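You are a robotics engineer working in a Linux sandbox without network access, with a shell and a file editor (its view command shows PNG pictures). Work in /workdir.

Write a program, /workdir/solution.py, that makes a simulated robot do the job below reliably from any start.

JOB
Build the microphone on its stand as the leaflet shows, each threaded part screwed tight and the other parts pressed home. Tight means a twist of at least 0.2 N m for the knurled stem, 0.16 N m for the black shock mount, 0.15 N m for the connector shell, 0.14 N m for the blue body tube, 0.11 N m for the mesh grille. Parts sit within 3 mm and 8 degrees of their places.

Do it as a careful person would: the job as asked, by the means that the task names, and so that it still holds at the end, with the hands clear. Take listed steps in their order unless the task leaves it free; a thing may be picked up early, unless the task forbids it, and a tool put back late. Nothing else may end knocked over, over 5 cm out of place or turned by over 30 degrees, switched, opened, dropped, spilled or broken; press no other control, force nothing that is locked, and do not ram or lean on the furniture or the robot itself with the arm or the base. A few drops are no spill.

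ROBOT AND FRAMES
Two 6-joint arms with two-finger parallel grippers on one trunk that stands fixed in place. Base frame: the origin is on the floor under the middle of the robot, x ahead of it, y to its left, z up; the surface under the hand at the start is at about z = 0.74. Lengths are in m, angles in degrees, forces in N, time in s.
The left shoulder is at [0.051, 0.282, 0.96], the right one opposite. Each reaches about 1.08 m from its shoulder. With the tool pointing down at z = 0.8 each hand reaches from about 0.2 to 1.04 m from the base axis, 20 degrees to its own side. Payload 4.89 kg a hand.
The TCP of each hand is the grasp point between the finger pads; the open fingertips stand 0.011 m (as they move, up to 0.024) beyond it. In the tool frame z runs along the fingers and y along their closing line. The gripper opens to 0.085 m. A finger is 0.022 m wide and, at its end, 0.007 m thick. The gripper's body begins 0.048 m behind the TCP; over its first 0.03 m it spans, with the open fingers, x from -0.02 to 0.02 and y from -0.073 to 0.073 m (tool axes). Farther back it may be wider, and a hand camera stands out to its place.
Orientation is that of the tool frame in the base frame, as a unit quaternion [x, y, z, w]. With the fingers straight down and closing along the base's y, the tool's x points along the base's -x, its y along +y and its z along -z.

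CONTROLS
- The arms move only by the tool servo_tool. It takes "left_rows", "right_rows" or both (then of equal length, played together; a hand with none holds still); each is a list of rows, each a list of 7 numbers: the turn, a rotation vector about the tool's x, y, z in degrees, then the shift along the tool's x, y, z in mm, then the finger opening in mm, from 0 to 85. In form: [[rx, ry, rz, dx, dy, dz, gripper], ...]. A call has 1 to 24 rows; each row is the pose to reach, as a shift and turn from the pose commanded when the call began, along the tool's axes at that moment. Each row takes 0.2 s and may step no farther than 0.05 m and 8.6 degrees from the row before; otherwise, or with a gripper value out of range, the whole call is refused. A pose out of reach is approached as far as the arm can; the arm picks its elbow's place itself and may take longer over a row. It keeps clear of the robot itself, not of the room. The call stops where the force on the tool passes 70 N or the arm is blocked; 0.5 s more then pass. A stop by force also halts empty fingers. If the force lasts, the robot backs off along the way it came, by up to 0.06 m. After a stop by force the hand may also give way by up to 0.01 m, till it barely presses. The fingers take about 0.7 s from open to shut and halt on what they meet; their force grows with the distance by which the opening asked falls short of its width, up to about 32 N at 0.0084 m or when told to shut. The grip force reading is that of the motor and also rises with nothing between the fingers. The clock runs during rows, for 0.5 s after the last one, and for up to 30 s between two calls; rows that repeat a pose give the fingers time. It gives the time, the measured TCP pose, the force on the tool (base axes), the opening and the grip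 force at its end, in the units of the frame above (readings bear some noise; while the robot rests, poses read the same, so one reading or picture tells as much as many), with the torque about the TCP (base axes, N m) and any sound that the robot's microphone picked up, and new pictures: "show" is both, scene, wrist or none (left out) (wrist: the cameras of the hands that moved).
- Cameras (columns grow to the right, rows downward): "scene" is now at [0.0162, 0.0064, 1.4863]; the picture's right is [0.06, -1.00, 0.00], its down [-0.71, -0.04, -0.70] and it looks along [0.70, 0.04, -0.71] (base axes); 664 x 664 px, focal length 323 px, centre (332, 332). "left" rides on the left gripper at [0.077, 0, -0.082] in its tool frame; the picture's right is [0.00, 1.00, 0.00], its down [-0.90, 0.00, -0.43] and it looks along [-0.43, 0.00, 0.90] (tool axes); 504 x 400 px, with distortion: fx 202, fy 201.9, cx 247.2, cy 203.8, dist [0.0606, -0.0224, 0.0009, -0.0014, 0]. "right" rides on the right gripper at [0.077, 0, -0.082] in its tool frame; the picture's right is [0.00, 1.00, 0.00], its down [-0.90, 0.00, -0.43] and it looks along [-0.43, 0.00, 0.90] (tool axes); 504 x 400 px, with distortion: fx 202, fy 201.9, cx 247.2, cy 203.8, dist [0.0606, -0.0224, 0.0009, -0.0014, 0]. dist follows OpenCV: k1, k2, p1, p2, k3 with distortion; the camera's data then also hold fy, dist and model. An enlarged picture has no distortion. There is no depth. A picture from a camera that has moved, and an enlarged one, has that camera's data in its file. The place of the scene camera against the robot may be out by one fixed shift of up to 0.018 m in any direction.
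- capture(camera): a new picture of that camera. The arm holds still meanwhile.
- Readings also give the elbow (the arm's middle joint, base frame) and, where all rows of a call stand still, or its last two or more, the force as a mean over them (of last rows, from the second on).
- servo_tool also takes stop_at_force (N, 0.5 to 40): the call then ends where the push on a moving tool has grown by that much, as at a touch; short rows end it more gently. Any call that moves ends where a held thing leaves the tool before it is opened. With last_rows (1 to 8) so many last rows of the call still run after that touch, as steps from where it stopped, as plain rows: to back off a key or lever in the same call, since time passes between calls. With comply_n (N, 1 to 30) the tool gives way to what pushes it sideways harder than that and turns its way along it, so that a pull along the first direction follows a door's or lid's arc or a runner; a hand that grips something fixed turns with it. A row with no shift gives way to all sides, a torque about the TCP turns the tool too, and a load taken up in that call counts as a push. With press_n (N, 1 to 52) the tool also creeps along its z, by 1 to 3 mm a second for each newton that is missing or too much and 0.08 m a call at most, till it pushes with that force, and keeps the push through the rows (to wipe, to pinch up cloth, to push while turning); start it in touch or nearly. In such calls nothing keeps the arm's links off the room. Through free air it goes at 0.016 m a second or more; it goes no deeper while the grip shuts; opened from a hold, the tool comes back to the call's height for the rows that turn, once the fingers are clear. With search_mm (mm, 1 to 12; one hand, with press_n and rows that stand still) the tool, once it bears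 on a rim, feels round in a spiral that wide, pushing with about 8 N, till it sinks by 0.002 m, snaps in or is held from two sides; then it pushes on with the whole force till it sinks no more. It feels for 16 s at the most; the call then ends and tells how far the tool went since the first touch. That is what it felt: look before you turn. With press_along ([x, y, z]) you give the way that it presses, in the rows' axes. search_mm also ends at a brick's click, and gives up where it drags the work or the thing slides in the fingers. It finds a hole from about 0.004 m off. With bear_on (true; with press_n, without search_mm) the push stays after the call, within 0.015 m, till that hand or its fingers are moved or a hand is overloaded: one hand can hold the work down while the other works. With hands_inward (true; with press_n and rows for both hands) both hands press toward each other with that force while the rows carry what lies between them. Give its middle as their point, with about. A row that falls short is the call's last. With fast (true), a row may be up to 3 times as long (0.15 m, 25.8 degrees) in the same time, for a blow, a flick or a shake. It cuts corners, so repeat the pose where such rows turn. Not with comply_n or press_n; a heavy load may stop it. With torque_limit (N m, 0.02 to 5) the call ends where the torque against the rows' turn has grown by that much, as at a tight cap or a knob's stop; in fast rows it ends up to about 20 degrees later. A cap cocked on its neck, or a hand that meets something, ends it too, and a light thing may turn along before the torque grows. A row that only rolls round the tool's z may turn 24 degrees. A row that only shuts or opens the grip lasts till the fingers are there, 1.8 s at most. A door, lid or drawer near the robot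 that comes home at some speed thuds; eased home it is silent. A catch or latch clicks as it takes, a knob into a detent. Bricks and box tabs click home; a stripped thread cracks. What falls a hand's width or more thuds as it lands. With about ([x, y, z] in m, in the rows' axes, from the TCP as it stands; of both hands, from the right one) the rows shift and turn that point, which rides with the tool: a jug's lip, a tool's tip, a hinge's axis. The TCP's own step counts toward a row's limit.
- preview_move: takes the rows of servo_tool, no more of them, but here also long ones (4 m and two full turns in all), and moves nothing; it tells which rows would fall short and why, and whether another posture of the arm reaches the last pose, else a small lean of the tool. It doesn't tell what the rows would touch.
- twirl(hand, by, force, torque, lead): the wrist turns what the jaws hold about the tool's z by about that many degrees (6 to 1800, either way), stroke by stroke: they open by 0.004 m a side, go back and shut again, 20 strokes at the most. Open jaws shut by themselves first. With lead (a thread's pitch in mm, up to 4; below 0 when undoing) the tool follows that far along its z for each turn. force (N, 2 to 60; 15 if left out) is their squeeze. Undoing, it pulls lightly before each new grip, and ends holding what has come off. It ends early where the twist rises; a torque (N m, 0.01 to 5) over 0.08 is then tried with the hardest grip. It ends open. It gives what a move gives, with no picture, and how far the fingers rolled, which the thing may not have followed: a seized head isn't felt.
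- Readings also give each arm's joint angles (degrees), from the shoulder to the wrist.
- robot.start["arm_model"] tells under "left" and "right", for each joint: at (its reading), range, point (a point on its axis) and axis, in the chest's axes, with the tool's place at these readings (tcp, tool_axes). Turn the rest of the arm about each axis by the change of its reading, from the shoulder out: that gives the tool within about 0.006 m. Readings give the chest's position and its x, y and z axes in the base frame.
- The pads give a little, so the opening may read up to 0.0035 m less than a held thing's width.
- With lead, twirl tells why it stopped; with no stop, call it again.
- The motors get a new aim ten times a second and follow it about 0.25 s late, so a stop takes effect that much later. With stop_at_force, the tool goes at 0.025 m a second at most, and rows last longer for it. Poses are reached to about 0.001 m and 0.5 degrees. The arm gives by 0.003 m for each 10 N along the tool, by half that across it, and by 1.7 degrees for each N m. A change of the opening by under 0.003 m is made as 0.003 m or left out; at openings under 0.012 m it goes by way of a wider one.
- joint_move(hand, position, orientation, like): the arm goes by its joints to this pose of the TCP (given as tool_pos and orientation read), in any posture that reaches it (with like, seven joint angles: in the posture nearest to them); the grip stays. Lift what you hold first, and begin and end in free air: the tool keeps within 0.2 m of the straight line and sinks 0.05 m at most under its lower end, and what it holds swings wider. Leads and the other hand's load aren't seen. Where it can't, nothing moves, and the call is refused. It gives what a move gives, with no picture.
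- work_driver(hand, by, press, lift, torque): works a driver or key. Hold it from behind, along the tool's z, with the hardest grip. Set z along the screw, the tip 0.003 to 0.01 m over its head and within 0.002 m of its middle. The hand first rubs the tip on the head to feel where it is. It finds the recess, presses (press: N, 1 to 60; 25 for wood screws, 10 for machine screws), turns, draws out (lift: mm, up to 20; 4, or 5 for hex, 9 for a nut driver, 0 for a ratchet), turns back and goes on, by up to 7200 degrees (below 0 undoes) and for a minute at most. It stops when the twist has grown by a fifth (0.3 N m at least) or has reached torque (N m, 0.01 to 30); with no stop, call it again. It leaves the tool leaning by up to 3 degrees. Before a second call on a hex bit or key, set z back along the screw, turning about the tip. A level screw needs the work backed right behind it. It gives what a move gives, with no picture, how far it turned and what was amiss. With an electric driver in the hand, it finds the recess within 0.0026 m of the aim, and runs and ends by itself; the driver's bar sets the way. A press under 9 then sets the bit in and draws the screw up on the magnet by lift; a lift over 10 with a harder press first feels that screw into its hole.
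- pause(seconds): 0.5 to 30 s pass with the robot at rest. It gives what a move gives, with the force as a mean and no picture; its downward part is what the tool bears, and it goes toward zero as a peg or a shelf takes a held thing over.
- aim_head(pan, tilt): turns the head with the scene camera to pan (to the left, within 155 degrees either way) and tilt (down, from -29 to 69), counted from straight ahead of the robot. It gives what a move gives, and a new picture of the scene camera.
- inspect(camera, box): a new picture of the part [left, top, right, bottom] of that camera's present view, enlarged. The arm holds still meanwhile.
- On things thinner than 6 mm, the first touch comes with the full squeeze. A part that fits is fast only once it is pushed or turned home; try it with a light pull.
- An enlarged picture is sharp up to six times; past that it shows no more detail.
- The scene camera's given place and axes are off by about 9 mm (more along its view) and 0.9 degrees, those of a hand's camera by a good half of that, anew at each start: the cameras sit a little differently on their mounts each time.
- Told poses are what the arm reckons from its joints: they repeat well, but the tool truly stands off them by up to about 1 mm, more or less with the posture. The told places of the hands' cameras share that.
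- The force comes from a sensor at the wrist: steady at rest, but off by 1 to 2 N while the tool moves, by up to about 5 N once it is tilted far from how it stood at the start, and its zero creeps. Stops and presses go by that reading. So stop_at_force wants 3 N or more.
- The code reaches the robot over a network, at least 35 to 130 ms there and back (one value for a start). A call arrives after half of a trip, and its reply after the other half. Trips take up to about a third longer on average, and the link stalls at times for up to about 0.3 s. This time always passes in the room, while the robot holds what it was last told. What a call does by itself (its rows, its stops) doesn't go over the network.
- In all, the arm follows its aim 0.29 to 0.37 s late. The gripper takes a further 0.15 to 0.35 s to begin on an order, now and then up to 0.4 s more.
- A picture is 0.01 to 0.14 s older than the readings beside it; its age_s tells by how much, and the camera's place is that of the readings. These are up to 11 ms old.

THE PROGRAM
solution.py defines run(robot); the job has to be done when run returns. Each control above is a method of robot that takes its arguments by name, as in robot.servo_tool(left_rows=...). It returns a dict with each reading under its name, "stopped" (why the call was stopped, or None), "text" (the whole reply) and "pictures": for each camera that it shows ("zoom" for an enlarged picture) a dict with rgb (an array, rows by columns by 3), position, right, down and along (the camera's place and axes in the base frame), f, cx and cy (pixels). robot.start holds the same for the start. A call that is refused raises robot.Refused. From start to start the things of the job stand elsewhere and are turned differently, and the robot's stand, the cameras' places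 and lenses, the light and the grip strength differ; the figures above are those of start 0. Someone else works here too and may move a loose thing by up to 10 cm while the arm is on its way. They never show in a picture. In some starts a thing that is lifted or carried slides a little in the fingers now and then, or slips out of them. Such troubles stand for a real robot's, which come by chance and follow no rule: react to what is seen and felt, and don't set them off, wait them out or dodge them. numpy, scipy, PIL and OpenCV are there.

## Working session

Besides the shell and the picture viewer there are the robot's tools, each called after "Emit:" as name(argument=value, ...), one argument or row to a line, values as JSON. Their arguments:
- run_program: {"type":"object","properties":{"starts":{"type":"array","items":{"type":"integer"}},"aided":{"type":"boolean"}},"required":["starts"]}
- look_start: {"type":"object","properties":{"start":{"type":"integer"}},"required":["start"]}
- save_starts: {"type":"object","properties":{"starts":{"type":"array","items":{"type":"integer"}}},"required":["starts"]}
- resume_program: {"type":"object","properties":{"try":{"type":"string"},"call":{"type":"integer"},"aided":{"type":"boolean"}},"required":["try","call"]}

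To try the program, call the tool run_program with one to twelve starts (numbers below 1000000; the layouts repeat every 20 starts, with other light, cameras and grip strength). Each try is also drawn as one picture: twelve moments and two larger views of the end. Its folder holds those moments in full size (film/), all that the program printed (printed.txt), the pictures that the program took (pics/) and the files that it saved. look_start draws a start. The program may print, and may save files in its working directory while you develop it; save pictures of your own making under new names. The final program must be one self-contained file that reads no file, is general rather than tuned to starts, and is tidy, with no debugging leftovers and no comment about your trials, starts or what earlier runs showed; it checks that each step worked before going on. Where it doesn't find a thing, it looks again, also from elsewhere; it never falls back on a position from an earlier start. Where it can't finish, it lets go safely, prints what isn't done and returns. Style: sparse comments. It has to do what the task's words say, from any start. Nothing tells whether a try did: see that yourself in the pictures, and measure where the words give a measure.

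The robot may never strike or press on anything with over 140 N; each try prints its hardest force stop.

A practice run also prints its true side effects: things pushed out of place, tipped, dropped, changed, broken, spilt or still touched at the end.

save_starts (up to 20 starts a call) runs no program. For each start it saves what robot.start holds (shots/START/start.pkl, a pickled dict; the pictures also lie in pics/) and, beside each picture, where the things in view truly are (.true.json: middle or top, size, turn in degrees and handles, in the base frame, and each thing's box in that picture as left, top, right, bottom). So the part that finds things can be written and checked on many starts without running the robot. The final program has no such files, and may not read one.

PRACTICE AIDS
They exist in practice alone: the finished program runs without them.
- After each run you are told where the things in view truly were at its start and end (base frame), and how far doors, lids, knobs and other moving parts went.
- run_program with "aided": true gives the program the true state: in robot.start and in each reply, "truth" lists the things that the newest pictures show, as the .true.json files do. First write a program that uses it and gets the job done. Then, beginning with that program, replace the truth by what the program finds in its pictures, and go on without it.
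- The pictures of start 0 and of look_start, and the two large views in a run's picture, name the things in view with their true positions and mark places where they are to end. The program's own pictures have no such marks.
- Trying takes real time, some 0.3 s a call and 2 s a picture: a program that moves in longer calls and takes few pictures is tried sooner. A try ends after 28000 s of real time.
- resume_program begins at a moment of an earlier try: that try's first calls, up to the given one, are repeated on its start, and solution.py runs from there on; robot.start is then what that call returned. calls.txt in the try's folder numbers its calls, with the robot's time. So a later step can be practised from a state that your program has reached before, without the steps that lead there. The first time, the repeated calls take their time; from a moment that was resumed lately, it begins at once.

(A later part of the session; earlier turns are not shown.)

```bash
cd /workdir; cat src/d_shapes.py src/e_parts.py src/f_vision.py
```

```text
from c_motion import *
# ---------------------------------------------------------------- what things look like

class Lathe:
    """A turned piece, given by the diameters and heights of its profile in mm."""

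    def __init__(self, colour, *profile, T=np.eye(4)):
        self.colour, self.T = colour, T
        self.r, self.z = (np.array(profile, float) * [0.5 * MM, MM]).T
        self.flat = np.diff(self.z) == 0
        self.slope = np.diff(self.r) / np.where(self.flat, 1, np.diff(self.z))
        self.middle = np.array([0, 0, (self.z.min() + self.z.max()) / 2])
        self.reach = np.hypot(self.r.max(), np.ptp(self.z) / 2)

    def hit(self, eye, rays):
        """The multiple of each ray at which it first meets the piece."""
        r0, r1, z0, z1, k = self.r[:-1], self.r[1:], self.z[:-1], self.z[1:], self.slope
        dz, dd, de = rays[:, 2:], np.sum(rays[:, :2] ** 2, 1, keepdims=True), rays[:, :2] @ eye[:2, None]
        a, b = r0 + k * (eye[2] - z0), k * dz
        A, B, C = dd - b * b, de - a * b, eye[:2] @ eye[:2] - a * a
        with np.errstate(all="ignore"):
            t = (z0 - eye[2]) / dz
            rho = np.sqrt(eye[:2] @ eye[:2] + 2 * t * de + t * t * dd)
            best = np.where(self.flat & (t > 0) & ((rho - r0) * (rho - r1) <= 0), t, np.inf)
            for sign in (-1, 1):
                t = (-B + sign * np.sqrt(B * B - A * C)) / A
                z = eye[2] + t * dz
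                best = np.where(~self.flat & (t > 0) & (t < best) & ((z - z0) * (z - z1) <= 0), t, best)
        return best.min(axis=1)

    def edges(self, eye, spacing):
        """Points on the rims and the outline, with the direction of the edge at each."""
        out = []
        for r, z in sorted(set(zip(self.r, self.z))):
            n = max(8, int(2 * np.pi * r / spacing))
            ring = turn(EZ, np.arange(n) * 360 / n)
            if r > 0:
                out.append(np.hstack([ring[:, :, 0] * r + EZ * z, ring[:, :, 1]]))
        for i in np.flatnonzero(~self.flat):
            c = (self.r[i] + self.slope[i] * (eye[2] - self.z[i])) / max(norm(eye[:2]), 1e-9)
            for sign in (-1, 1) if abs(c) < 1 else ():
                way = turn(EZ, heading(eye) + sign * np.degrees(np.arccos(c)))[:, 0]
                out.append(segment(*(way * self.r[j] + EZ * self.z[j] for j in (i, i + 1)), spacing))
        return np.vstack(out)

    def solids(self):
        rims = [(self.r[i:i + 2].max(), *self.z[i:i + 2]) for i in np.flatnonzero(np.diff(self.z) > 0)]
        return [Solid(pose([0, 0, (low + high) / 2]), [r, (high - low) / 2])
                for r, low, high in rims or [(self.r.max(), self.z[0] - MM, self.z[0] + MM)]]

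    def hull(self):
        ring = turn(EZ, np.arange(0, 360, 15))[:, :, 0]
        return (ring[:, None] * self.r[:, None] + EZ * self.z[:, None]).reshape(-1, 3)


class Box:
    """A block, given by its size and its middle in mm."""

    def __init__(self, colour, size, middle=(0, 0, 0), T=np.eye(4)):
        self.colour, self.T = colour, T
        self.half, self.middle = np.array(size) * MM / 2, np.array(middle) * MM
        self.reach = norm(self.half)

    def hit(self, eye, rays):
        with np.errstate(all="ignore"):
            a, b = ((self.middle + sign * self.half - eye) / rays for sign in (-1, 1))
        near, far = np.minimum(a, b).max(axis=1), np.maximum(a, b).min(axis=1)
        return np.where((near <= far) & (near > 0), near, np.inf)

    def edges(self, eye, spacing):
        corners = self.hull()
        return np.vstack([segment(corners[i], corners[i | bit], spacing)
                          for i in range(8) for bit in (1, 2, 4) if not i & bit])

    def solids(self):
        return [Solid(pose(self.middle), self.half)]

    def hull(self):
        return self.middle + self.half * [(x, y, z) for x in (-1, 1) for y in (-1, 1) for z in (-1, 1)]


def segment(a, b, spacing):
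    n = int(norm(b - a) / spacing + 0.3)
    s = (np.arange(n)[:, None] + 0.5) / max(n, 1)
    return np.hstack([a + s * (b - a), np.tile(unit(b - a), (n, 1))])


def rod(colour, diameter, bottom, top, x=0, y=0):
    return Lathe(colour, (0, bottom), (diameter, bottom), (diameter, top), (0, top), T=pose([x * MM, y * MM, 0]))


def facing(z):
    """The frame of a disc that stands on edge at a height in mm, with its faces along y."""
    return pose([0, 0, z * MM], turn(EX, -90))


def slotted(colour, size, slot, middle):
    """Four walls round an upright slot."""
    (a, b, h), (c, d), (x, y, z) = size, slot, middle
    return ([Box(colour, (a, (b - d) / 2, h), (x, y + s * (b + d) / 4, z)) for s in (-1, 1)]
            + [Box(colour, ((a - c) / 2, d, h), (x + s * (a + c) / 4, y, z)) for s in (-1, 1)])


def first_hit(placed, eye, rays):
    """For rays from an eye, the multiple at which each first meets one of the placed pieces, and which."""
    best, which = np.full(len(rays), np.inf), np.full(len(rays), -1)
    ways = unit(rays)
    for i, (piece, T) in enumerate(placed):
        to = pos(T) + rot(T) @ piece.middle - eye
        near = np.flatnonzero(to @ to - (ways @ to) ** 2 < piece.reach ** 2)
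        if len(near):
            t = piece.hit((eye - pos(T)) @ rot(T), rays[near] @ rot(T))
            which[near[t < best[near]]] = i
            best[near] = np.minimum(best[near], t)
    return best, which
from d_shapes import *
# ---------------------------------------------------------------- the things of the job

TABLE = 0.74
BOARD = TABLE + 0.012
BOARD_HALF = np.array([0.4, 0.265])
HOLDER = np.array([300, -190])
SOCKET = 62
LEAFLET = pose([0, 0.141, 0.134], turn(EX, -30))

# Mean and spread of red over blue, green over both, and brightness, as logarithms against the board's mat.
COLOURS = {
    "mat": ((0, 0, -0.05), (0.14, 0.05, 0.3)), "wood": ((0.7, 0.02, 0), (0.2, 0.05, 0.35)),
    "black": ((-0.08, 0.08, -1.5), (0.22, 0.12, 0.5)), "dark": ((0, 0.14, -1.0), (0.22, 0.07, 0.45)),
    "steel": ((0.1, 0.05, -0.5), (0.33, 0.07, 0.45)), "cream": ((0.45, 0, 0.3), (0.22, 0.06, 0.4)),
    "gold": ((1.25, 0.29, -0.8), (0.45, 0.11, 0.5)), "copper": ((1.55, 0.06, -0.6), (0.5, 0.08, 0.45)),
    "red": ((1.5, -0.5, -0.7), (0.4, 0.12, 0.5)), "green": ((-0.1, 0.7, -0.7), (0.3, 0.22, 0.4)),
    "blue": ((-1.1, 0.06, -0.9), (0.3, 0.12, 0.35)),
}

PIECES = {
    "bench": [Box("mat", (794, 524, 1), (0, 0, -0.5)), Box("cream", (421, 3, 297), T=LEAFLET),
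              Box("black", (24, 14, 15), (*HOLDER, 7.5)), rod("wood", 9, 0, 11, -270, -164),
              rod("wood", 6, 0, 10, 150, -15), rod("wood", 4, 0, 10, 142, -185), rod("wood", 4, 0, 10, 158, -185)],
    "foot": [Lathe("dark", (0, 0), (164, 0), (164, 15), (154, 21), (0, 21)), rod("steel", 8.7, 21, 41),
             *slotted("dark", (24, 16, 15.2), (15, 6.6), (0, -SOCKET, 28.6))],
    "damper": [Lathe("red", (11.2, 0), (42, 0), (42, 9.2), (11.2, 9.2), (11.2, 0))],
    "stem": [rod("steel", 26, 0, 28), rod("steel", 9.5, 28, 38)],
    "mount": [Lathe("black", (0, 12), (55, 12), (55, 30.4), (49.5, 30.4), (49.5, 14.4), (0, 14.4)),
              Lathe("steel", (79, 10.5), (90.5, 10.5)), rod("black", 24, 0, 12)],
    "shell": [Lathe("steel", (0, 0), (48, 0), (48, 26.7), (45.7, 27.9), (0, 27.9)),
              Lathe("gold", (40.2, 27.9), (38.2, 35), (6, 35), (6, 42.8), (0, 42.8))],
    "transformer": [rod("copper", 34, 0, 15.4), *(rod("gold", 4, 15.4, 24.5, x) for x in (-8, 8))],
    "circuit board": [Box("dark", (28, 11, 10), (0, 0, 5)), Box("green", (30, 2, 39), (0, 0, 29.5)),
                      *(Box("red", (8.5, 3.5, 11), (7 * s, 2.75 * s, 17)) for s in (-1, 1)),
                      *(Box("dark", (9, 1.5, 8), (-6 * s, 1.75 * s, 17)) for s in (-1, 1))],
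    "tube": [Lathe("blue", (41, 79), (41, 0), (47.8, 0), (47.8, 79), (43.7, 79)),
             Lathe("gold", (43.7, 79), (43.7, 86.8), (41, 86.8), (41, 79))],
    "deck": [Lathe("cream", (0, 0), (40.3, 0), (40.3, 6), (44, 6), (44, 8.2), (22, 8.2), (22, 19.2), (0, 19.2)),
             rod("gold", 5.8, 19.2, 27)],
    "capsule": [rod("black", 14, 0, 11), Lathe("gold", (0, -4.5), (32, -4.5), (32, 4.5), (0, 4.5), T=facing(26)),
                *(Lathe("cream", (21.5, y), (26.5, y), T=facing(26)) for y in (-4.8, 4.8))],
    "grille": [Lathe("steel", (0, 70), (46, 70), (46, 0), (50.5, 0), (50.5, 13.6), (50.2, 71.5), (0, 71.5))],
    "pop screen": [Box("steel", (14, 5, 14), (0, 0, 7)), Box("black", (21, 12, 14), (0, 0, 21)), rod("black", 9.5, 28, 162),
                   Lathe("black", (76, -5.8), (87.5, -5.8), (87.5, 5.8), (76, 5.8), (76, -5.8), T=facing(204)),
                   Lathe("black", (0, 0), (76, 0), T=facing(204))],
}

# Lines that help to tell a part, but are too dense to measure by.
MARKS = {"grille": [Lathe("steel", (50.4, z)) for z in np.arange(17, 70, 6.8)]}

# The angles from upright at which a part can rest, the likeliest first.
STANCES = {
    "foot": (0,), "damper": (0, 90), "stem": (90, 0), "mount": (0, 180), "shell": (0, 90, 151),
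    "transformer": (0, 90, 149), "circuit board": (92, 0), "tube": (90, 0, 180), "deck": (0, 134),
    "capsule": (95, 0), "grille": (90, 0, 180), "pop screen": (90,),
}
from e_parts import *
# ---------------------------------------------------------------- seeing

BINS = 8
JITTER = (0.05, 0.05, 0.1, 0.01, 0.01, 0.02)


class Thing:
    """The pieces of a rigid thing, and its pose where that is known."""

    def __init__(self, name):
        self.name, self.T = name, None
        self.pieces, self.marks, self.solids = [], MARKS.get(name, []), []
        self.round = all(isinstance(p, Lathe) and np.allclose(p.T, np.eye(4)) for p in PIECES[name])
        self.add(name, np.eye(4))

    def add(self, name, T):
        self.pieces += [(piece, T @ piece.T) for piece in PIECES[name]]
        self.solids += [solid.at(T @ piece.T) for piece in PIECES[name] for solid in piece.solids()]
        self.hull = np.vstack([apply(P, piece.hull()) for piece, P in self.pieces])
        self.middle = (self.hull.min(axis=0) + self.hull.max(axis=0)) / 2
        self.reach = norm(self.hull - self.middle).max()

    def placed(self, T=None):
        T = self.T if T is None else T
        return [(piece, T @ P) for piece, P in self.pieces]

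    def centre(self, T=None):
        return apply(self.T if T is None else T, self.middle[None])[..., 0, :]

    @property
    def tilt(self):
        return angle_between(axis_of(self.T), EZ)

    def resting(self, tilt, yaws):
        """Poses that rest on the level z = 0, with the thing's middle over the origin."""
        R = turn(EZ, np.asarray(yaws, float)) @ turn(EX, tilt)
        return pose(-(R @ self.middle) * [1, 1, 0] - EZ * (self.hull @ R[0, 2]).min(), R)

    def stances(self, tilts, step):
        spans = [360 if 0 < tilt < 180 or self.name == "foot" else 1 if self.round else 180 for tilt in tilts]
        return np.concatenate([self.resting(tilt, np.arange(0, span, step)) for tilt, span in zip(tilts, spans)])


class Eye:
    """A camera, with the pose by which it truly sits off its given place, and how it sees the mat's colour."""

    def __init__(self, name):
        self.name, self.fix, self.mat = name, np.eye(4), None


class View:
    """An undistorted picture, and the pieces of the robot that stand in it."""

    def __init__(self, picture, eye, blockers=()):
        axes = np.column_stack([picture[key] for key in ("right", "down", "along")])
        self.told = pose(picture["position"], Rotation.from_matrix(axes).as_matrix())
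        self.eye, self.blockers, self.jitter = eye, list(blockers), np.eye(4)
        self.f, self.c = picture["f"], np.array([picture["cx"], picture["cy"]]) - 0.5
        self.rgb = cv2.GaussianBlur(np.asarray(picture["rgb"], np.float32), (0, 0), 1.1)
        self.size = np.array(self.rgb.shape[1::-1])
        self.slopes = [cv2.Scharr(image, -1, *way, scale=1 / 32) for image in
                       (self.rgb, cv2.GaussianBlur(self.rgb, (0, 0), 3.5)) for way in ((1, 0), (0, 1))]
        self.noise = max(np.median(norm(self.slopes[0][::3, ::3])), 0.25)
        self.mat, self._lines, self._maps = eye.mat, None, {}

    @property
    def T(self):
        return self.told @ self.eye.fix @ self.jitter

    def project(self, points):
        T = self.T
        q = (points - pos(T)) @ rot(T)
        return q[..., :2] / np.maximum(q[..., 2:], 1e-6) * self.f + self.c

    def rays(self, uv):
        return np.append((uv - self.c) / self.f, np.ones_like(uv[..., :1]), axis=-1) @ rot(self.T).T

    def shows(self, points, margin=3):
        uv = self.project(points)
        return np.all((uv > margin) & (uv < self.size - 1 - margin), axis=-1)

    def sees(self, points, others):
        eye = pos(self.T)
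        return self.shows(points) & (first_hit(self.blockers + others, eye, points - eye)[0] > 1)

    def pixel(self, point):
        """The width that a pixel covers at a point."""
        return max((point - pos(self.T)) @ axis_of(self.T), 0.02) / self.f

    def edges(self, thing, T, spacing, others=(), marks=()):
        """The thing's edge points that nothing hides, and their normals in the picture."""
        eye, placed = pos(self.T), thing.placed(T)
        sources = placed + [(mark, T) for mark in marks]
        found = [piece.edges((eye - pos(P)) @ rot(P), spacing) for piece, P in sources]
        points = np.vstack([apply(P, e[:, :3]) for e, (_, P) in zip(found, sources)])
        ways = np.vstack([e[:, 3:] @ rot(P).T for e, (_, P) in zip(found, sources)])
        along = (self.project(points + ways * 1e-4) - self.project(points)) * 1e4
        rays = points - eye
        seen = first_hit(placed + list(others), eye, rays)[0] > 1 - 0.4 * MM / norm(rays)
        seen &= norm(along) * norm(rays) / self.f > 0.3
        return points[seen], unit(along[seen])[:, ::-1] * [1, -1]

    def surface(self, thing, T, count=9):
        """Points spread over the side of the thing that faces the camera, and the index of each one's colour."""
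        uv, placed = self.project(apply(T, thing.hull)), thing.placed(T)
        s = (np.arange(count) + 0.5) / count
        rays = self.rays(uv.min(axis=0) + np.ptp(uv, axis=0) * np.stack(np.meshgrid(s, s), -1).reshape(-1, 2))
        t, which = first_hit(placed, pos(self.T), rays)
        colours = np.array([list(COLOURS).index(piece.colour) for piece, _ in placed])
        return pos(self.T) + rays[which >= 0] * t[which >= 0, None], colours[which[which >= 0]]

    def sharpness(self, slopes, nx, ny):
        """The slope along a direction, and from 0 to 1 how much sharper it is than shading and noise."""
        def size(i, x, y):
            g = slopes[i] * x + slopes[i + 1] * y
            return np.sqrt(np.einsum("...i,...i", g, g))
        across = size(0, nx, ny)
        sharp = np.maximum(across - 0.7 * size(0, -ny, nx) - size(2, nx, ny) - 0.7 * self.noise, 0)
        return across, sharp / (sharp + 1.5 * self.noise)

    def maps(self, cell):
        """Evidence for an edge in each direction, and for each colour, in cells of so many pixels."""
        if self._lines is None:
            angles = np.arange(BINS, dtype=np.float32) * np.float32(np.pi / BINS)
            self._lines = [self.sharpness(self.slopes, np.cos(a), np.sin(a))[1] for a in angles]
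        if cell not in self._maps:
            maps = [cv2.dilate(m, np.ones((cell | 1,) * 2))[::cell, ::cell] - 0.25 for m in self._lines]
            if self.mat is not None:
                r, g, b = np.moveaxis(np.log((self.rgb[::cell, ::cell] + 8) / (self.mat + 8)), -1, 0)
                shade = np.dstack([r - b, g - (r + b) / 2, (r + g + b) / 3])
                cost = np.array([np.sum(((shade - mean) / spread) ** 2 + 2 * np.log(spread), -1)
                                 for mean, spread in COLOURS.values()])
                maps += list(np.exp((cost.min(axis=0) - cost) / 4) - 0.5)
            maps = self._maps[cell] = np.array(maps, np.float32)
            maps[:, [0, -1]] = maps[:, :, [0, -1]] = 0
        return self._maps[cell]

    def lookup(self, cell, layers, points, shifts):
        """The mean of the maps at the points, for each shift along the camera's axes."""
        maps, T = self.maps(cell), self.T
        q = ((points - pos(T)) @ rot(T)).astype(np.float32)
        scale = np.float32(self.f / cell) / np.maximum(q[:, 2] + shifts[:, 2:], np.float32(0.01))
        u, v = (np.clip((q[:, i] + shifts[:, i:i + 1]) * scale + np.float32(self.c[i] / cell + 0.5),
                        0, maps.shape[2 - i] - 1).astype(np.int32) for i in (0, 1))
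        index = (layers.astype(np.int32) * maps.shape[1] + v) * maps.shape[2] + u
        return maps.take(index).sum(axis=1) / max(len(points), 1)

    def evidence(self, thing, T, cell, shifts=np.zeros((1, 3), np.float32), others=(), grain=9):
        """How much the picture speaks for the thing at a pose: 0 is nothing, 1 is very much."""
        points, normals = self.edges(thing, T, thing.reach / grain, others, thing.marks)
        score = self.lookup(cell, np.round(heading(normals) * BINS / 180).astype(int) % BINS, points, shifts)
        if self.mat is not None:
            points, colours = self.surface(thing, T, grain)
            seen = first_hit(others, pos(self.T), points - pos(self.T))[0] > 1
            score += 0.7 * self.lookup(cell, BINS + colours[seen], points[seen], shifts)
        return score

    def peaks(self, uv, normals, span):
        """Offsets and weights of the edges that cross each normal within a span of pixels."""
        d = np.arange(-span - 1, span + 2)
        line = uv[:, None] + normals[:, None] * d[:, None]
        lines = [(line + normals[:, None, ::-1] * [side, -side]).astype(np.float32) for side in (-2, 0, 2)]
        slopes = [sum(cv2.remap(slope, at, None, cv2.INTER_LINEAR) for at in lines) / 3 for slope in self.slopes]
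        across, sharp = self.sharpness(slopes, normals[:, 0, None, None], normals[:, 1, None, None])
        a, b, c = across[:, :-2], across[:, 1:-1], across[:, 2:]
        offsets = d[1:-1] + np.clip((c - a) / np.maximum(4 * b - 2 * a - 2 * c, 1e-6), -0.5, 0.5)
        return offsets, sharp[:, 1:-1] * (b > a) * (b >= c)


def grid(half_x, half_y, step):
    x, y = (np.arange(-round(half / step), round(half / step) + 1) * step for half in (half_x, half_y))
    return np.stack(np.meshgrid(x, y, [0.0]), axis=-1).reshape(-1, 3)


def rate(view, thing, starts, places, step, others=(), grain=9):
    """The evidence for the thing in each start pose, shifted to each place."""
    scores = np.zeros((len(starts), len(places)), np.float32)
    centres = places + thing.centre(starts).mean(axis=0)
    shown = np.flatnonzero(view.shows(centres))
    if len(shown):
        width = 0.4 * norm(centres[shown].mean(axis=0) - pos(view.T))
        patches = np.round((centres[shown] - centres[shown].mean(axis=0))[:, :2] / width)
        for patch in np.unique(patches, axis=0):
            members = shown[np.all(patches == patch, axis=1)]
            middle = places[members].mean(axis=0)
            cell = max(1, round(step / view.pixel(centres[members].mean(axis=0))))
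            shifts = ((places[members] - middle) @ rot(view.T)).astype(np.float32)
            for i, start in enumerate(starts):
                scores[i, members] = view.evidence(thing, shifted(start, middle), cell, shifts, others, grain)
    return scores


def search(views, thing, starts, places, step, others=(), grain=12):
    """Puts the thing at the start pose and place with the most evidence in all views."""
    scores = sum(rate(view, thing, starts, places, step, view.blockers + list(others), grain) for view in views)
    i, j = np.unravel_index(scores.argmax(), scores.shape)
    thing.T = shifted(starts[i], places[j])
    return scores[i, j] / len(views)


def fit(views, thing, play, span=2 * MM, others=(), eye_play=None, frame=np.eye(3)):
    """Moves a thing, and with eye_play the camera too, until its edges lie on those of the pictures.

    play gives the expected shifts (mm) and turns (degrees) along the axes of frame.
    Returns how well the edges match in each view, from 0 to 1."""
    sigma = np.concatenate([play, eye_play or [1e-4] * 6] + [JITTER] * len(views))
    sigma *= np.tile(np.repeat([MM, np.pi / 180], 3), len(views) + 2)
    total, start, fix = np.zeros(len(sigma)), thing.T, views[0].eye.fix
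    about = pose(thing.centre(), frame)
    for reach in (span, span / 2, 0, 0):
        rows = []
        for i, view in enumerate(views):
            px = view.pixel(thing.centre())
            points, normals = view.edges(thing, thing.T, max(5 * px, thing.reach / 45), view.blockers + list(others))
            inside = view.shows(points, 5)
            points, normals = points[inside], normals[inside]
            q = (points - pos(view.T)) @ rot(view.T)
            m = np.column_stack([normals, -np.sum(normals * q[:, :2], 1) / q[:, 2]]) * view.f / q[:, 2:]
            push = m @ rot(view.T).T
            J = np.zeros((len(points), len(sigma)))
            J[:, :6] = np.hstack([push @ frame, np.cross(points - pos(about), push) @ frame])
            J[:, 6:12] = J[:, 12 + 6 * i:18 + 6 * i] = -np.hstack([m, np.cross(q, m)])
            rows.append((view, points, normals, J, max(reach / px, 3)))
        counts = np.array([len(row[1]) for row in rows])
        if counts.min() < 10:
            match = np.zeros(counts.sum())
            break
        widest = int(max(row[4] for row in rows) + 1)
        offsets, weights = map(np.vstack, zip(*(v.peaks(v.project(p), n, widest) for v, p, n, _, _ in rows)))
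        J = np.vstack([row[3] for row in rows]) * sigma
        spread = np.repeat([row[4] / 2 for row in rows], counts)[:, None]
        x = np.zeros(len(sigma))
        for shrink in np.geomspace(1, 0.55, 8):
            near = weights * np.exp(-0.5 * ((offsets - (J @ x)[:, None]) / (spread * shrink)) ** 2)
            share = near / (near.sum(axis=1, keepdims=True) + 0.25) / 4
            x = np.linalg.solve(J.T @ (J * share.sum(axis=1)[:, None]) + np.eye(len(x)),
                                J.T @ np.sum(share * offsets, axis=1) - total)
        match = (weights * np.exp(-0.5 * ((offsets - (J @ x)[:, None]) / 1.5) ** 2)).max(axis=1)
        total += x
        step = total * sigma
        thing.T = about @ twist(step[:6]) @ inv(about) @ start
        if eye_play:
            views[0].eye.fix = fix @ twist(step[6:12])
        for i, view in enumerate(views):
            view.jitter = twist(step[12 + 6 * i:18 + 6 * i])
    for view in views:
        view.jitter = np.eye(4)
    return np.array([part.sum() / max(len(part), 10) for part in np.split(match, np.cumsum(counts)[:-1])])
```

```bash
cd /workdir; cat dev/exp.py dev/vt.py dev/tiles.py dev/collect.py dev/mont.py dev/pr.sh; cat solution.py
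```

```text
import sys,time,pickle; sys.path.insert(0,'/workdir/src')
from c_motion import *
np.set_printoptions(precision=4,suppress=True,linewidth=200)
KEYS=dict(foot='foot',damper='damper',stem='stem',mount='mount',shell='shell',transformer='transformer',pcb='circuit',tube='tube',deck='deck',capsule='gold',grille='grille',pop='pop',board='work board',leaflet='leaflet')
def truth(r):
    return {k:t for k,v in KEYS.items() for t in r['truth'] if v in t['name']}
class TW:
    def __init__(s,robot): s.t=truth(robot.start)
    def ground(s,c): return 0.752
    def solids(s,ignore=()):
        out=[Solid(pose([-0.05,0,0.4]),[.27,.6,.4]),Solid(pose([-0.08,0,1.2]),[.12,.4])]
        for k,t in s.t.items():
            if k in ignore or k=='board': continue
            c=np.array(t['centre']); z=np.array(t['size']); R=turn(EZ,t['yaw'])
            if k=='pop': out+=[Solid(pose(c,R),[.012,.125]),Solid(pose(c+[0,0,.08],R@turn(EX,90)),[.045,.008])]
            elif k=='leaflet': out+=[Solid(pose(c,R@turn(EX,-36)),[.21,.012,.165])]
            elif k=='foot': out+=[Solid(pose(c-[0,0,.01]),[.082,.01]),Solid(pose(c),[.005,.021]),Solid(pose(c+R@[0,-.065,0],R),[.014,.009,.017])]
            elif t['tilt']<20: out+=[Solid(pose(c),[z[0]/2,z[2]/2])]
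            else: out+=[Solid(pose(c),[np.hypot(z[0],z[2])/2,z[1]/2])]
        return out
def setup(robot):
    W=TW(robot); L=Hand(robot,'left',W); R=Hand(robot,'right',W); L.other=R; R.other=L
    return W,L,R
def park(h): h.travel(pose([0.36,0.62*h.side,1.12],DOWN))
def log(s,tag=''):
    r=s.reply; h=s.name
    extra=[l[:260] for l in r['text'].split('\n') if not (l.startswith(('left_','right_','chest','head','t:')) or 'joints allow' in l)]
    print(f"{tag} t={r['t']} p={r[h+'_tool_pos']} F={r[h+'_force']} T={r[h+'_wrist_torque']} w={r[h+'_width']} f={r[h+'_finger_force']} j6={r[h+'_joint angles'][6]}",extra or '')
def tr(robot,W,*keys):
    d={}
    for c in ('scene','left','right'):
        d.update(truth(robot.capture(camera=c)))
        if all(k in d for k in keys): break
    W.t.update(d)
    for k in keys:
        t=d.get(k); print('   truth',k,t and (t['centre'],t['yaw'],t['tilt'],t['foot_top_z']))
    return d
def zoom(h,P,rad):
    q=apply(inv(h.pose@CAMERA),np.array([P]))[0]
    x,y=q[:2]/q[2]; r2=x*x+y*y; k=1+.0606*r2-.0224*r2*r2
    u=247.2+202*x*k; v=203.8+202*y*k; w=202*rad/q[2]
    return h.robot.inspect(camera=h.name,box=[int(x) for x in (max(0,u-w*1.26),max(0,v-w),min(504,u+w*1.26),min(400,v+w))])
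def view(h,P,dist,az,elev,rolls=(0,180,90,-90),offs=(0,-15,-25)):
    d=-(turn(EZ,az)@turn(EY,-elev)@EX); c=[];cost=[]
    for roll in rolls:
      for off in offs:
        x=unit(np.cross(d,EZ)); R=np.stack([-x,np.cross(d,-x),d],1)@turn(EZ,roll)@turn(EX,off)
        c.append(pose(np.array(P)-d*dist,R)@inv(CAMERA)); cost.append(abs(roll)*.01+abs(off)*.02)
    c=np.array(c); room=h.clearance(c)
    for i in np.argsort(cost):
        if room[i]>0.008 and h.route(c[i]) is not None:
            h.travel(c[i]); h.rest(); return True
    return False
def top_grasps(P,h,width,yaws=np.arange(-180,180,15.)):
    """tool poses with fingertips at height h of the part"""
    return P@pose([0,0,h+fingertip(width)],turn(EZ,yaws)@DOWN)
def choose(h,cands,opening,ignore,back=0.05,cost=None):
    room=np.minimum(h.clearance(cands,opening,ignore=ignore),h.clearance(cands@pose([0,0,-back]),opening,ignore=ignore))
    q=h.chain.inverse(cands)[0]
    c=np.abs(q[:,5])*1e-5-np.minimum(room,0.01)+(0 if cost is None else cost)
    i=np.argmin(c); print('  room',room[i]); assert room[i]>-0.005; return cands[i]
def pick(h,G,width,k,squeeze=0.009,extra=0.012):
    h.grip(width+extra); h.travel(G@pose([0,0,-0.05])); h.settle(G); h.grip(width-squeeze); log(h,'grip '+k)
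    h.world.t.pop(k,None); h.line(shifted(h.aim,EZ*0.04))
def touch(h,T,f=4,step=0.002):
    n=min(24,int(gap(h.aim,T)[0]/step)+1)
    return h.servo(between(h.aim,T,n),stop_at_force=f)
def stand_up(h,k,centre,head,width,length,hg,spot,d=0.006):
    a=turn(EZ,head)@EX; y=np.cross(EZ,a); P=pose(np.array(centre)-a*length/2,np.stack([np.cross(y,a),y,a],1))
    best=None
    for t in (45,55,35,62,28,20,10,0):
        for s in (1,-1):
            z=-EZ*np.cos(np.radians(t))-a*np.sin(np.radians(t))
            G=pose(pos(P)+a*hg-z*(fingertip(width)-d),np.stack([np.cross(s*y,z),s*y,z],1))
            r1=min(h.clearance(np.stack([G,G@pose([0,0,-.05])]),width+.012,ignore=(k,)))
            U=np.concatenate([pose(sp,turn(EZ,np.arange(-180,180,15.)))@inv(P)@G for sp in np.reshape(spot,(-1,3))])
            r2=h.clearance(U,width+.012,ignore=(k,))-1e-6*np.abs(h.chain.inverse(U)[0][:,5]-h.chain.inverse(G)[0][5]); i=np.argmax(r2)
            if best is None or min(r1,r2[i],0.001)>best[0]: best=(min(r1,r2[i],0.001),G,U[i],t,s)
    print("stand",best[0],best[3:]); assert best[0]>-.005; _,G,U=best[:3]
    pick(h,G,width,k); h.load=np.array([[*pos(inv(G)@P@pose([0,0,length/2])),np.hypot(width,length)/2]])
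    h.travel(shifted(U,EZ*0.04)); h.line(shifted(U,EZ*.006)); touch(h,shifted(U,-EZ*.004),step=.001); log(h,'set down')
    h.grip(width+.012); h.load=np.zeros((0,4)); h.line(h.aim@pose([0,0,-.05]))
def twist_probe(h,width,degs,step):
    h.grip(width-0.009); h.rest(); print('   tz0',h.read('wrist_torque')[2]); T=h.aim; out=[]
    for a in np.arange(step,degs+step/2,step):
        h.servo([T@pose(R=turn(EZ,a))]); h.rest(); out.append((float(a),float(h.read('wrist_torque')[2])))
    print('   probe',out); h.grip(width+.01)
def put(robot,h,k,F,hg,width,z_over,z_low,open_extra=0.012,off=(0,0,0),squeeze=0.009,yaws=np.arange(-180,180,15.)):
    W=h.world; d=tr(robot,W,k); c=np.array(W.t[k]['centre']); c[2]=.752
    G=choose(h,top_grasps(pose(c),hg,width,yaws),width+open_extra,(k,)); pick(h,G,width,k,squeeze,open_extra); tr(robot,W,k); W.t.pop(k,None)
    X=shifted(G,F-c+off); h.travel(shifted(X,EZ*(z_over+.03))); h.settle(shifted(X,EZ*z_over)); tr(robot,W,k); print('CALL',robot._n)
    touch(h,shifted(X,EZ*z_low),step=.001); log(h,'touch'); tr(robot,W,k)
def screw(robot,h,k,torque,lead=1.5,n=5):
    for i in range(n):
        h.reply=robot.twirl(hand=h.name,by=720,force=20,torque=torque,lead=lead); log(h,'twirl'); tr(robot,h.world,k,'foot'); h.aim=h.pose; h.opening=h.width
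        if 'stopped:' in h.reply['text']: break
def resume(robot,start):
    robot.start['truth']=robot.capture(camera='scene')['truth']
    s=pickle.load(open(f'/workdir/shots/{start}/start.pkl','rb'))
    if 'arm_model' not in robot.start: print('no arm model at resume'); robot.start['arm_model']=s['arm_model']
    W,L,R=setup(robot)
    for h in (L,R):
        if h.read('finger_force')>5: h.opening=max(0,h.width-h.read('finger_force')/32*.0084)
    return W,L,R
def scan(h,X,dirs,offs,depth,f=3):
    for d in dirs:
        out=[]
        for o in offs:
            T=shifted(X,d*o*MM); h.settle(T); p0=pos(h.pose)
            st=h.servo(between(h.aim,shifted(T,-EZ*depth),int(min(24,depth/0.0003))),stop_at_force=f); h.rest()
            p=pos(h.pose); out.append(f"{o:+.2f}: dxy=({(p[0]-pos(X)[0])/MM:+.1f},{(p[1]-pos(X)[1])/MM:+.1f}) dz={(p[2]-pos(X)[2])/MM:.1f} F={h.force} {'S' if st else ''}")
            h.aim=h.pose; h.line(shifted(h.aim,EZ*(pos(X)[2]-p[2])))
        print('\n'.join(out)); print()
def stair(robot,h,k,width,limits,sign=1):
    h.grip(width-.012); h.rest(); 
    for lim in limits:
        T=h.aim; j0=h.read('joint angles')[6]
        st=h.servo([T@pose(R=turn(EZ,sign*a)) for a in np.arange(1,25)*1.0],torque_limit=lim); tz=h.read('wrist_torque')[2]
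        t=truth(robot.capture(camera='scene'))
        print(f"lim {lim} stopped={bool(st)} dj={h.read('joint angles')[6]-j0:.1f} tz={tz} yaw={t.get(k,{}).get('yaw')} z={t.get(k,{}).get('foot_top_z')} foot={t['foot']['yaw']} f={h.read('finger_force')}",[l for l in h.reply['text'].split('\n') if 'sound' in l or 'heard' in l])
        h.grip(width+.008); h.aim=h.pose; h.servo([h.aim@pose(R=turn(EZ,-sign*abs(h.read('joint angles')[6]-j0)*s)) for s in (.33,.66,1)]); h.grip(width-.012)
def hop(h,X,sigma=.6,capture=.4,sunk=1.5,depth=4,tries=25):
    g=np.stack(np.meshgrid(*[np.arange(-3,3.01,.1)]*2,indexing='ij'),-1); belief=np.exp(-norm(g)**2/2/sigma**2)
    bias=np.zeros(2); rim=None
    for i in range(tries):
        sc=ndimage.gaussian_filter(belief,3); o=g.reshape(-1,2)[np.argmax(sc)]
        T=shifted(X,np.append(o-bias,1.5)*MM); up=shifted(h.aim,EZ*max(0,pos(T)[2]-pos(h.aim)[2]))
        h.servo([up,shifted(T,np.array([1.5,-1.5,1])*MM),T]); st=h.touch(-EZ*(1.5+depth)*MM); d=(pos(h.pose)-pos(X))/MM
        print('  hop',o.round(1),'landed',d.round(1),'S' if st else '',h.force)
        if d[2]<-sunk: return True
        bias+=(d[:2]-o)/(i+2); belief*=1-.9/(1+np.exp((norm(g-d[:2])-capture)/.05))
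    return False
def presses(robot,h,k,fs,**kw):
    for f in fs:
        h.servo([h.aim]*6,press_n=f,**kw); log(h,f'press{f}'); tr(robot,h.world,k)
def lying(centre,head,length,tilt=90):
    a=turn(EZ,head)@turn(EY,tilt-90)@EX; x=unit(np.cross(EZ,a)); return pose(np.array(centre)-a*length/2,np.stack([x,np.cross(a,x),a],1))
def direct(h,k,P,U,width,hg,d=0.004,ign=(),extra=.012,ts=(45,55,35,62,28)):
    best=None; a=axis_of(P); y=axis_of(P,0); up=axis_of(P,1)*np.sign(axis_of(P,1)[2])
    for t in ts:
        for s in (1,-1):
            z=-up*np.cos(np.radians(t))-a*np.sin(np.radians(t))
            x=np.cross(s*y,z); c=pos(P)+a*hg; c[2]=.753; G=pose(c+x*np.sign(x[2])*.011-z*fingertip(width),np.stack([x,s*y,z],1))
            r1=min(h.clearance(np.stack([G,G@pose([0,0,-.05])]),width+extra,ignore=(k,)))
            X=U@inv(P)@G
            r2=h.clearance(X,width+extra,ignore=(k,)+ign); i=np.argmax(r2)
            if best is None or min(r1,r2[i],-0.001)>best[0]: best=(min(r1,r2[i],-0.001),G,X[i],t,s)
    print('direct',best[0],best[3:]); assert best[0]>-.002; return best[1:3]
def local_down(h): return (rot(h.aim).T@-EZ).tolist()
def relocate(h,k,centre,closings,spot,yaws,tipz=.7535):
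    best=None
    for y,width in closings:
      for s in (1,-1):
        for t in range(-50,51,10):
            z=turn(y,t)@-EZ; c=np.array([*centre[:2],tipz+.011*abs(np.sin(np.radians(t)))])
            G=pose(c-z*fingertip(width),np.stack([np.cross(s*y,z),s*y,z],1))
            r1=min(h.clearance(np.stack([G,G@pose([0,0,-.05]),shifted(G,EZ*.04)]),width+.012,ignore=(k,)))
            M=pose([*spot,0],turn(EZ,np.array(yaws)))@pose([-centre[0],-centre[1],0])
            r2=h.clearance(M@G,width+.012,ignore=(k,)); i=np.argmax(r2)
            sc=min(r1,r2[i],-0.0005)-abs(t)*1e-6
            if best is None or sc>best[0]: best=(sc,G,M[i]@G,width,t,yaws[i])
    print('relocate',best[0],best[3:]); assert best[0]>-0.003
    _,G,U,width=best[:4]; pick(h,G,width,k)
    h.travel(shifted(U,EZ*0.04)); h.line(shifted(U,EZ*.004)); touch(h,shifted(U,-EZ*.002),step=.001); log(h,'set down')
    h.grip(width+.012); h.line(h.aim@pose([0,0,-.05])); return best[5]
import sys,pickle,time,glob,json; sys.path.insert(0,'/workdir/src')
import importlib
from f_vision import *
np.set_printoptions(precision=3,suppress=True,linewidth=200)
def load(s):
    L,T=pickle.load(open(f'/workdir/data/{s}.pkl','rb'))
    for p in L: p['rgb']=cv2.imdecode(p['png'],1)
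    return L,T
def fingers(tool,width):
    half,tip=width/2/MM,fingertip(width)/MM
    return [(Box('black',(26,18,70),(0,s*(half+8),tip-34)),tool) for s in (-1,1)]
def draw(view,models,others=(),gain=1.6,zoom=1):
    im=np.clip(255*(view.raw/255.)**(1/gain),0,255).astype(np.uint8)
    im=cv2.resize(im,None,fx=zoom,fy=zoom,interpolation=cv2.INTER_CUBIC)
    for m in models:
        px=view.pixel(m.centre()); P,n=view.edges(m,m.T,max(7*px/zoom,m.reach/100),view.blockers+list(others))
        for u in view.project(P):
            u=(u+.5)*zoom-.5
            if np.abs(u).max()<5000: cv2.circle(im,tuple(np.round(u*16).astype(int)),10,(255,255,0),-1,cv2.LINE_AA,4)
    return im
def sheet(ims,cols,out='/tmp/m1.png'):
    h=max(i.shape[0] for i in ims); w=max(i.shape[1] for i in ims); rows=-(-len(ims)//cols)
    W=np.zeros((rows*h,cols*w,3),np.uint8)
    for k,i in enumerate(ims): W[k//cols*h:k//cols*h+i.shape[0],k%cols*w:k%cols*w+i.shape[1]]=i
    cv2.imwrite(out,W[...,::-1])
def mkview(p,eye):
    v=View(p,eye,fingers(p['tool'],p['width']) if p.get('tool') is not None else ()); v.raw=p['rgb']; return v
def grid(r,step):
    g=np.arange(-r,r+step/2,step); return np.stack(np.meshgrid(g,g,[0.]),-1).reshape(-1,3)
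def local(views,m,t,r=4*MM,step=1*MM):
    c=np.array(t['centre']); yaws=np.arange(0,360,5.)
    R=turn(EZ,yaws)@turn(EX,t['tilt']); st=pose(c-R@m.middle,R)
    if t['tilt']==0: st[:,2,3]=BOARD
    pl=grid(r,step); S=sum(rate(v,m,st,pl,step) for v in views)/len(views); i,j=np.unravel_index(S.argmax(),S.shape)
    m.T=shifted(st[i],pl[j]); return S.max()
import sys,os; sys.path.insert(0,'/workdir/dev')
from exp import *
def run(robot):
    W,L,R=setup(robot); out=[]
    for h in (L,R): h.line(shifted(h.aim,EZ*.05)); h.line(pose([.38,.36*h.side,1.3],DOWN),.04)
    def keep(r,tag):
        p=dict(r['pictures']['zoom' if 'zoom' in r['pictures'] else 'scene']); p['png']=cv2.imencode('.png',p.pop('rgb'))[1]
        out.append(dict(p,tag=tag,cam='scene',truth=truth(r))); W.t.update(truth(r))
    r=robot.capture(camera='scene'); keep(r,'full'); p=r['pictures']['scene']
    C=pose(p['position'],np.array([p['right'],p['down'],p['along']]).T); b=W.t['board']
    B=pose([*b['centre'][:2],.752],turn(EZ,b['yaw']))
    for x in (-.3,0,.3):
        for y in (-.17,.1):
            q=apply(inv(C)@B,np.array([[x+i*.2,y+j*.17,z] for i in (-1,1) for j in (-1,1) for z in (0,.05)])); uv=q[:,:2]/q[:,2:]*p['f']+[p['cx'],p['cy']]
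            c=(uv.min(0)+uv.max(0))/2; w=max(55,np.ptp(uv,axis=0).max()/2)
            keep(robot.inspect(camera='scene',box=np.clip([*(c-w),*(c+w)],0,664).astype(int).tolist()),'tile')
    pickle.dump((out,W.t),open(f"/workdir/data/{os.getcwd().split('start')[-1]}.pkl",'wb'))
import sys,os; sys.path.insert(0,'/workdir/dev')
from exp import *
def run(robot):
    W,L,R=setup(robot); out=[]
    for c in ('left','right'): W.t.update(truth(robot.capture(camera=c)))
    def keep(r,tag,cam,h=None):
        p=dict(r['pictures']['zoom' if 'zoom' in r['pictures'] else cam]); p['png']=cv2.imencode('.png',p.pop('rgb'))[1]
        out.append(dict(p,tag=tag,cam=cam,tool=h and h.pose,width=h and h.width,truth=truth(r))); W.t.update(truth(r))
    for h in (L,R): h.line(shifted(h.aim,EZ*max(0,1.1-pos(h.aim)[2])))
    park(L); park(R); r=robot.capture(camera='scene'); keep(r,'full','scene'); p=r['pictures']['scene']
    C=pose(p['position'],np.array([p['right'],p['down'],p['along']]).T); b=W.t['board']
    B=pose([*b['centre'][:2],.752],turn(EZ,b['yaw']))
    for x in (-.3,0,.3):
        for y in (-.17,.1):
            q=apply(inv(C)@B,np.array([[x+i*.19,y+j*.17,z] for i in (-1,1) for j in (-1,1) for z in (0,.05)])); uv=q[:,:2]/q[:,2:]*p['f']+[p['cx'],p['cy']]
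            c=(uv.min(0)+uv.max(0))/2; w=max(55,np.ptp(uv,axis=0).max()/2)
            keep(robot.inspect(camera='scene',box=np.clip([*(c-w),*(c+w)],0,664).astype(int).tolist()),'tile','scene')
    def over(h,k,height,rolls,rad,off=(0,0)):
        t=W.t[k]; c=np.array(t['centre']); top=t['foot_top_z'][1]
        for y0 in (0,45,-45,90,-90,135,-135,180):
            T=pose([c[0]+off[0],c[1]+off[1],top+height],turn(EZ,y0+np.array(rolls,float))@DOWN)
            q=h.chain.inverse(T)[0]
            if h.clearance(T).min()>.01 and np.abs(np.diff(q[:,5])).max(initial=0)<185:
                for X in T:
                    try: h.travel(X)
                    except Trouble as e: print(e); return
                    h.rest(); keep(zoom(h,c,rad),k,h.name,h)
                return
        print('no view of',k)
    for h,ks in ((L,'damper stem mount shell transformer'),(R,'pcb tube deck capsule grille')):
        over(h,'foot',.09,(-135,-45,45,135),.1); over(h,'foot',.2,(90,-90),.1,(.04,.05*h.side))
        for k in ks.split():
            if k in W.t: over(h,k,.05,(0,90),max(W.t[k]['size'])/2+.02)
        park(h)
    pickle.dump((out,W.t),open(f"/workdir/data/{os.getcwd().split('start')[-1]}.pkl",'wb'))
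import sys,glob
from PIL import Image, ImageDraw
def mont(files,cols,out,size=None,gamma=1.0):
    ims=[Image.open(f).convert('RGB') for f in files]
    w,h=size or (max(i.width for i in ims),max(i.height for i in ims))
    rows=(len(ims)+cols-1)//cols
    W=Image.new('RGB',(cols*w,rows*h))
    for k,(im,f) in enumerate(zip(ims,files)):
        if size:
            s=min(w/im.width,h/im.height); im=im.resize((int(im.width*s),int(im.height*s)),Image.LANCZOS)
        if gamma!=1: im=im.point([int(255*(i/255)**gamma) for i in range(256)]*3)
        ImageDraw.Draw(im).text((2,2),f.split('/')[-1],fill=(255,255,0))
        W.paste(im,((k%cols)*w,(k//cols)*h))
    W.save(out)
if __name__=='__main__':
    import argparse
    a=argparse.ArgumentParser(); a.add_argument('files',nargs='+'); a.add_argument('-c',type=int,default=3); a.add_argument('-o',default='/tmp/m.png'); a.add_argument('-s',type=int,nargs=2); a.add_argument('-g',type=float,default=1.0)
    a=a.parse_args(); mont(a.files,a.c,a.o,a.s,a.g)
#!/bin/bash
sed 's/the commanded pose[^"]*//; s/the force on the tool changed by as much as was asked/TOUCH/' /workdir/runs/$1*/printed.txt
import sys; sys.path.insert(0,'/workdir/dev')
from tiles import run
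```

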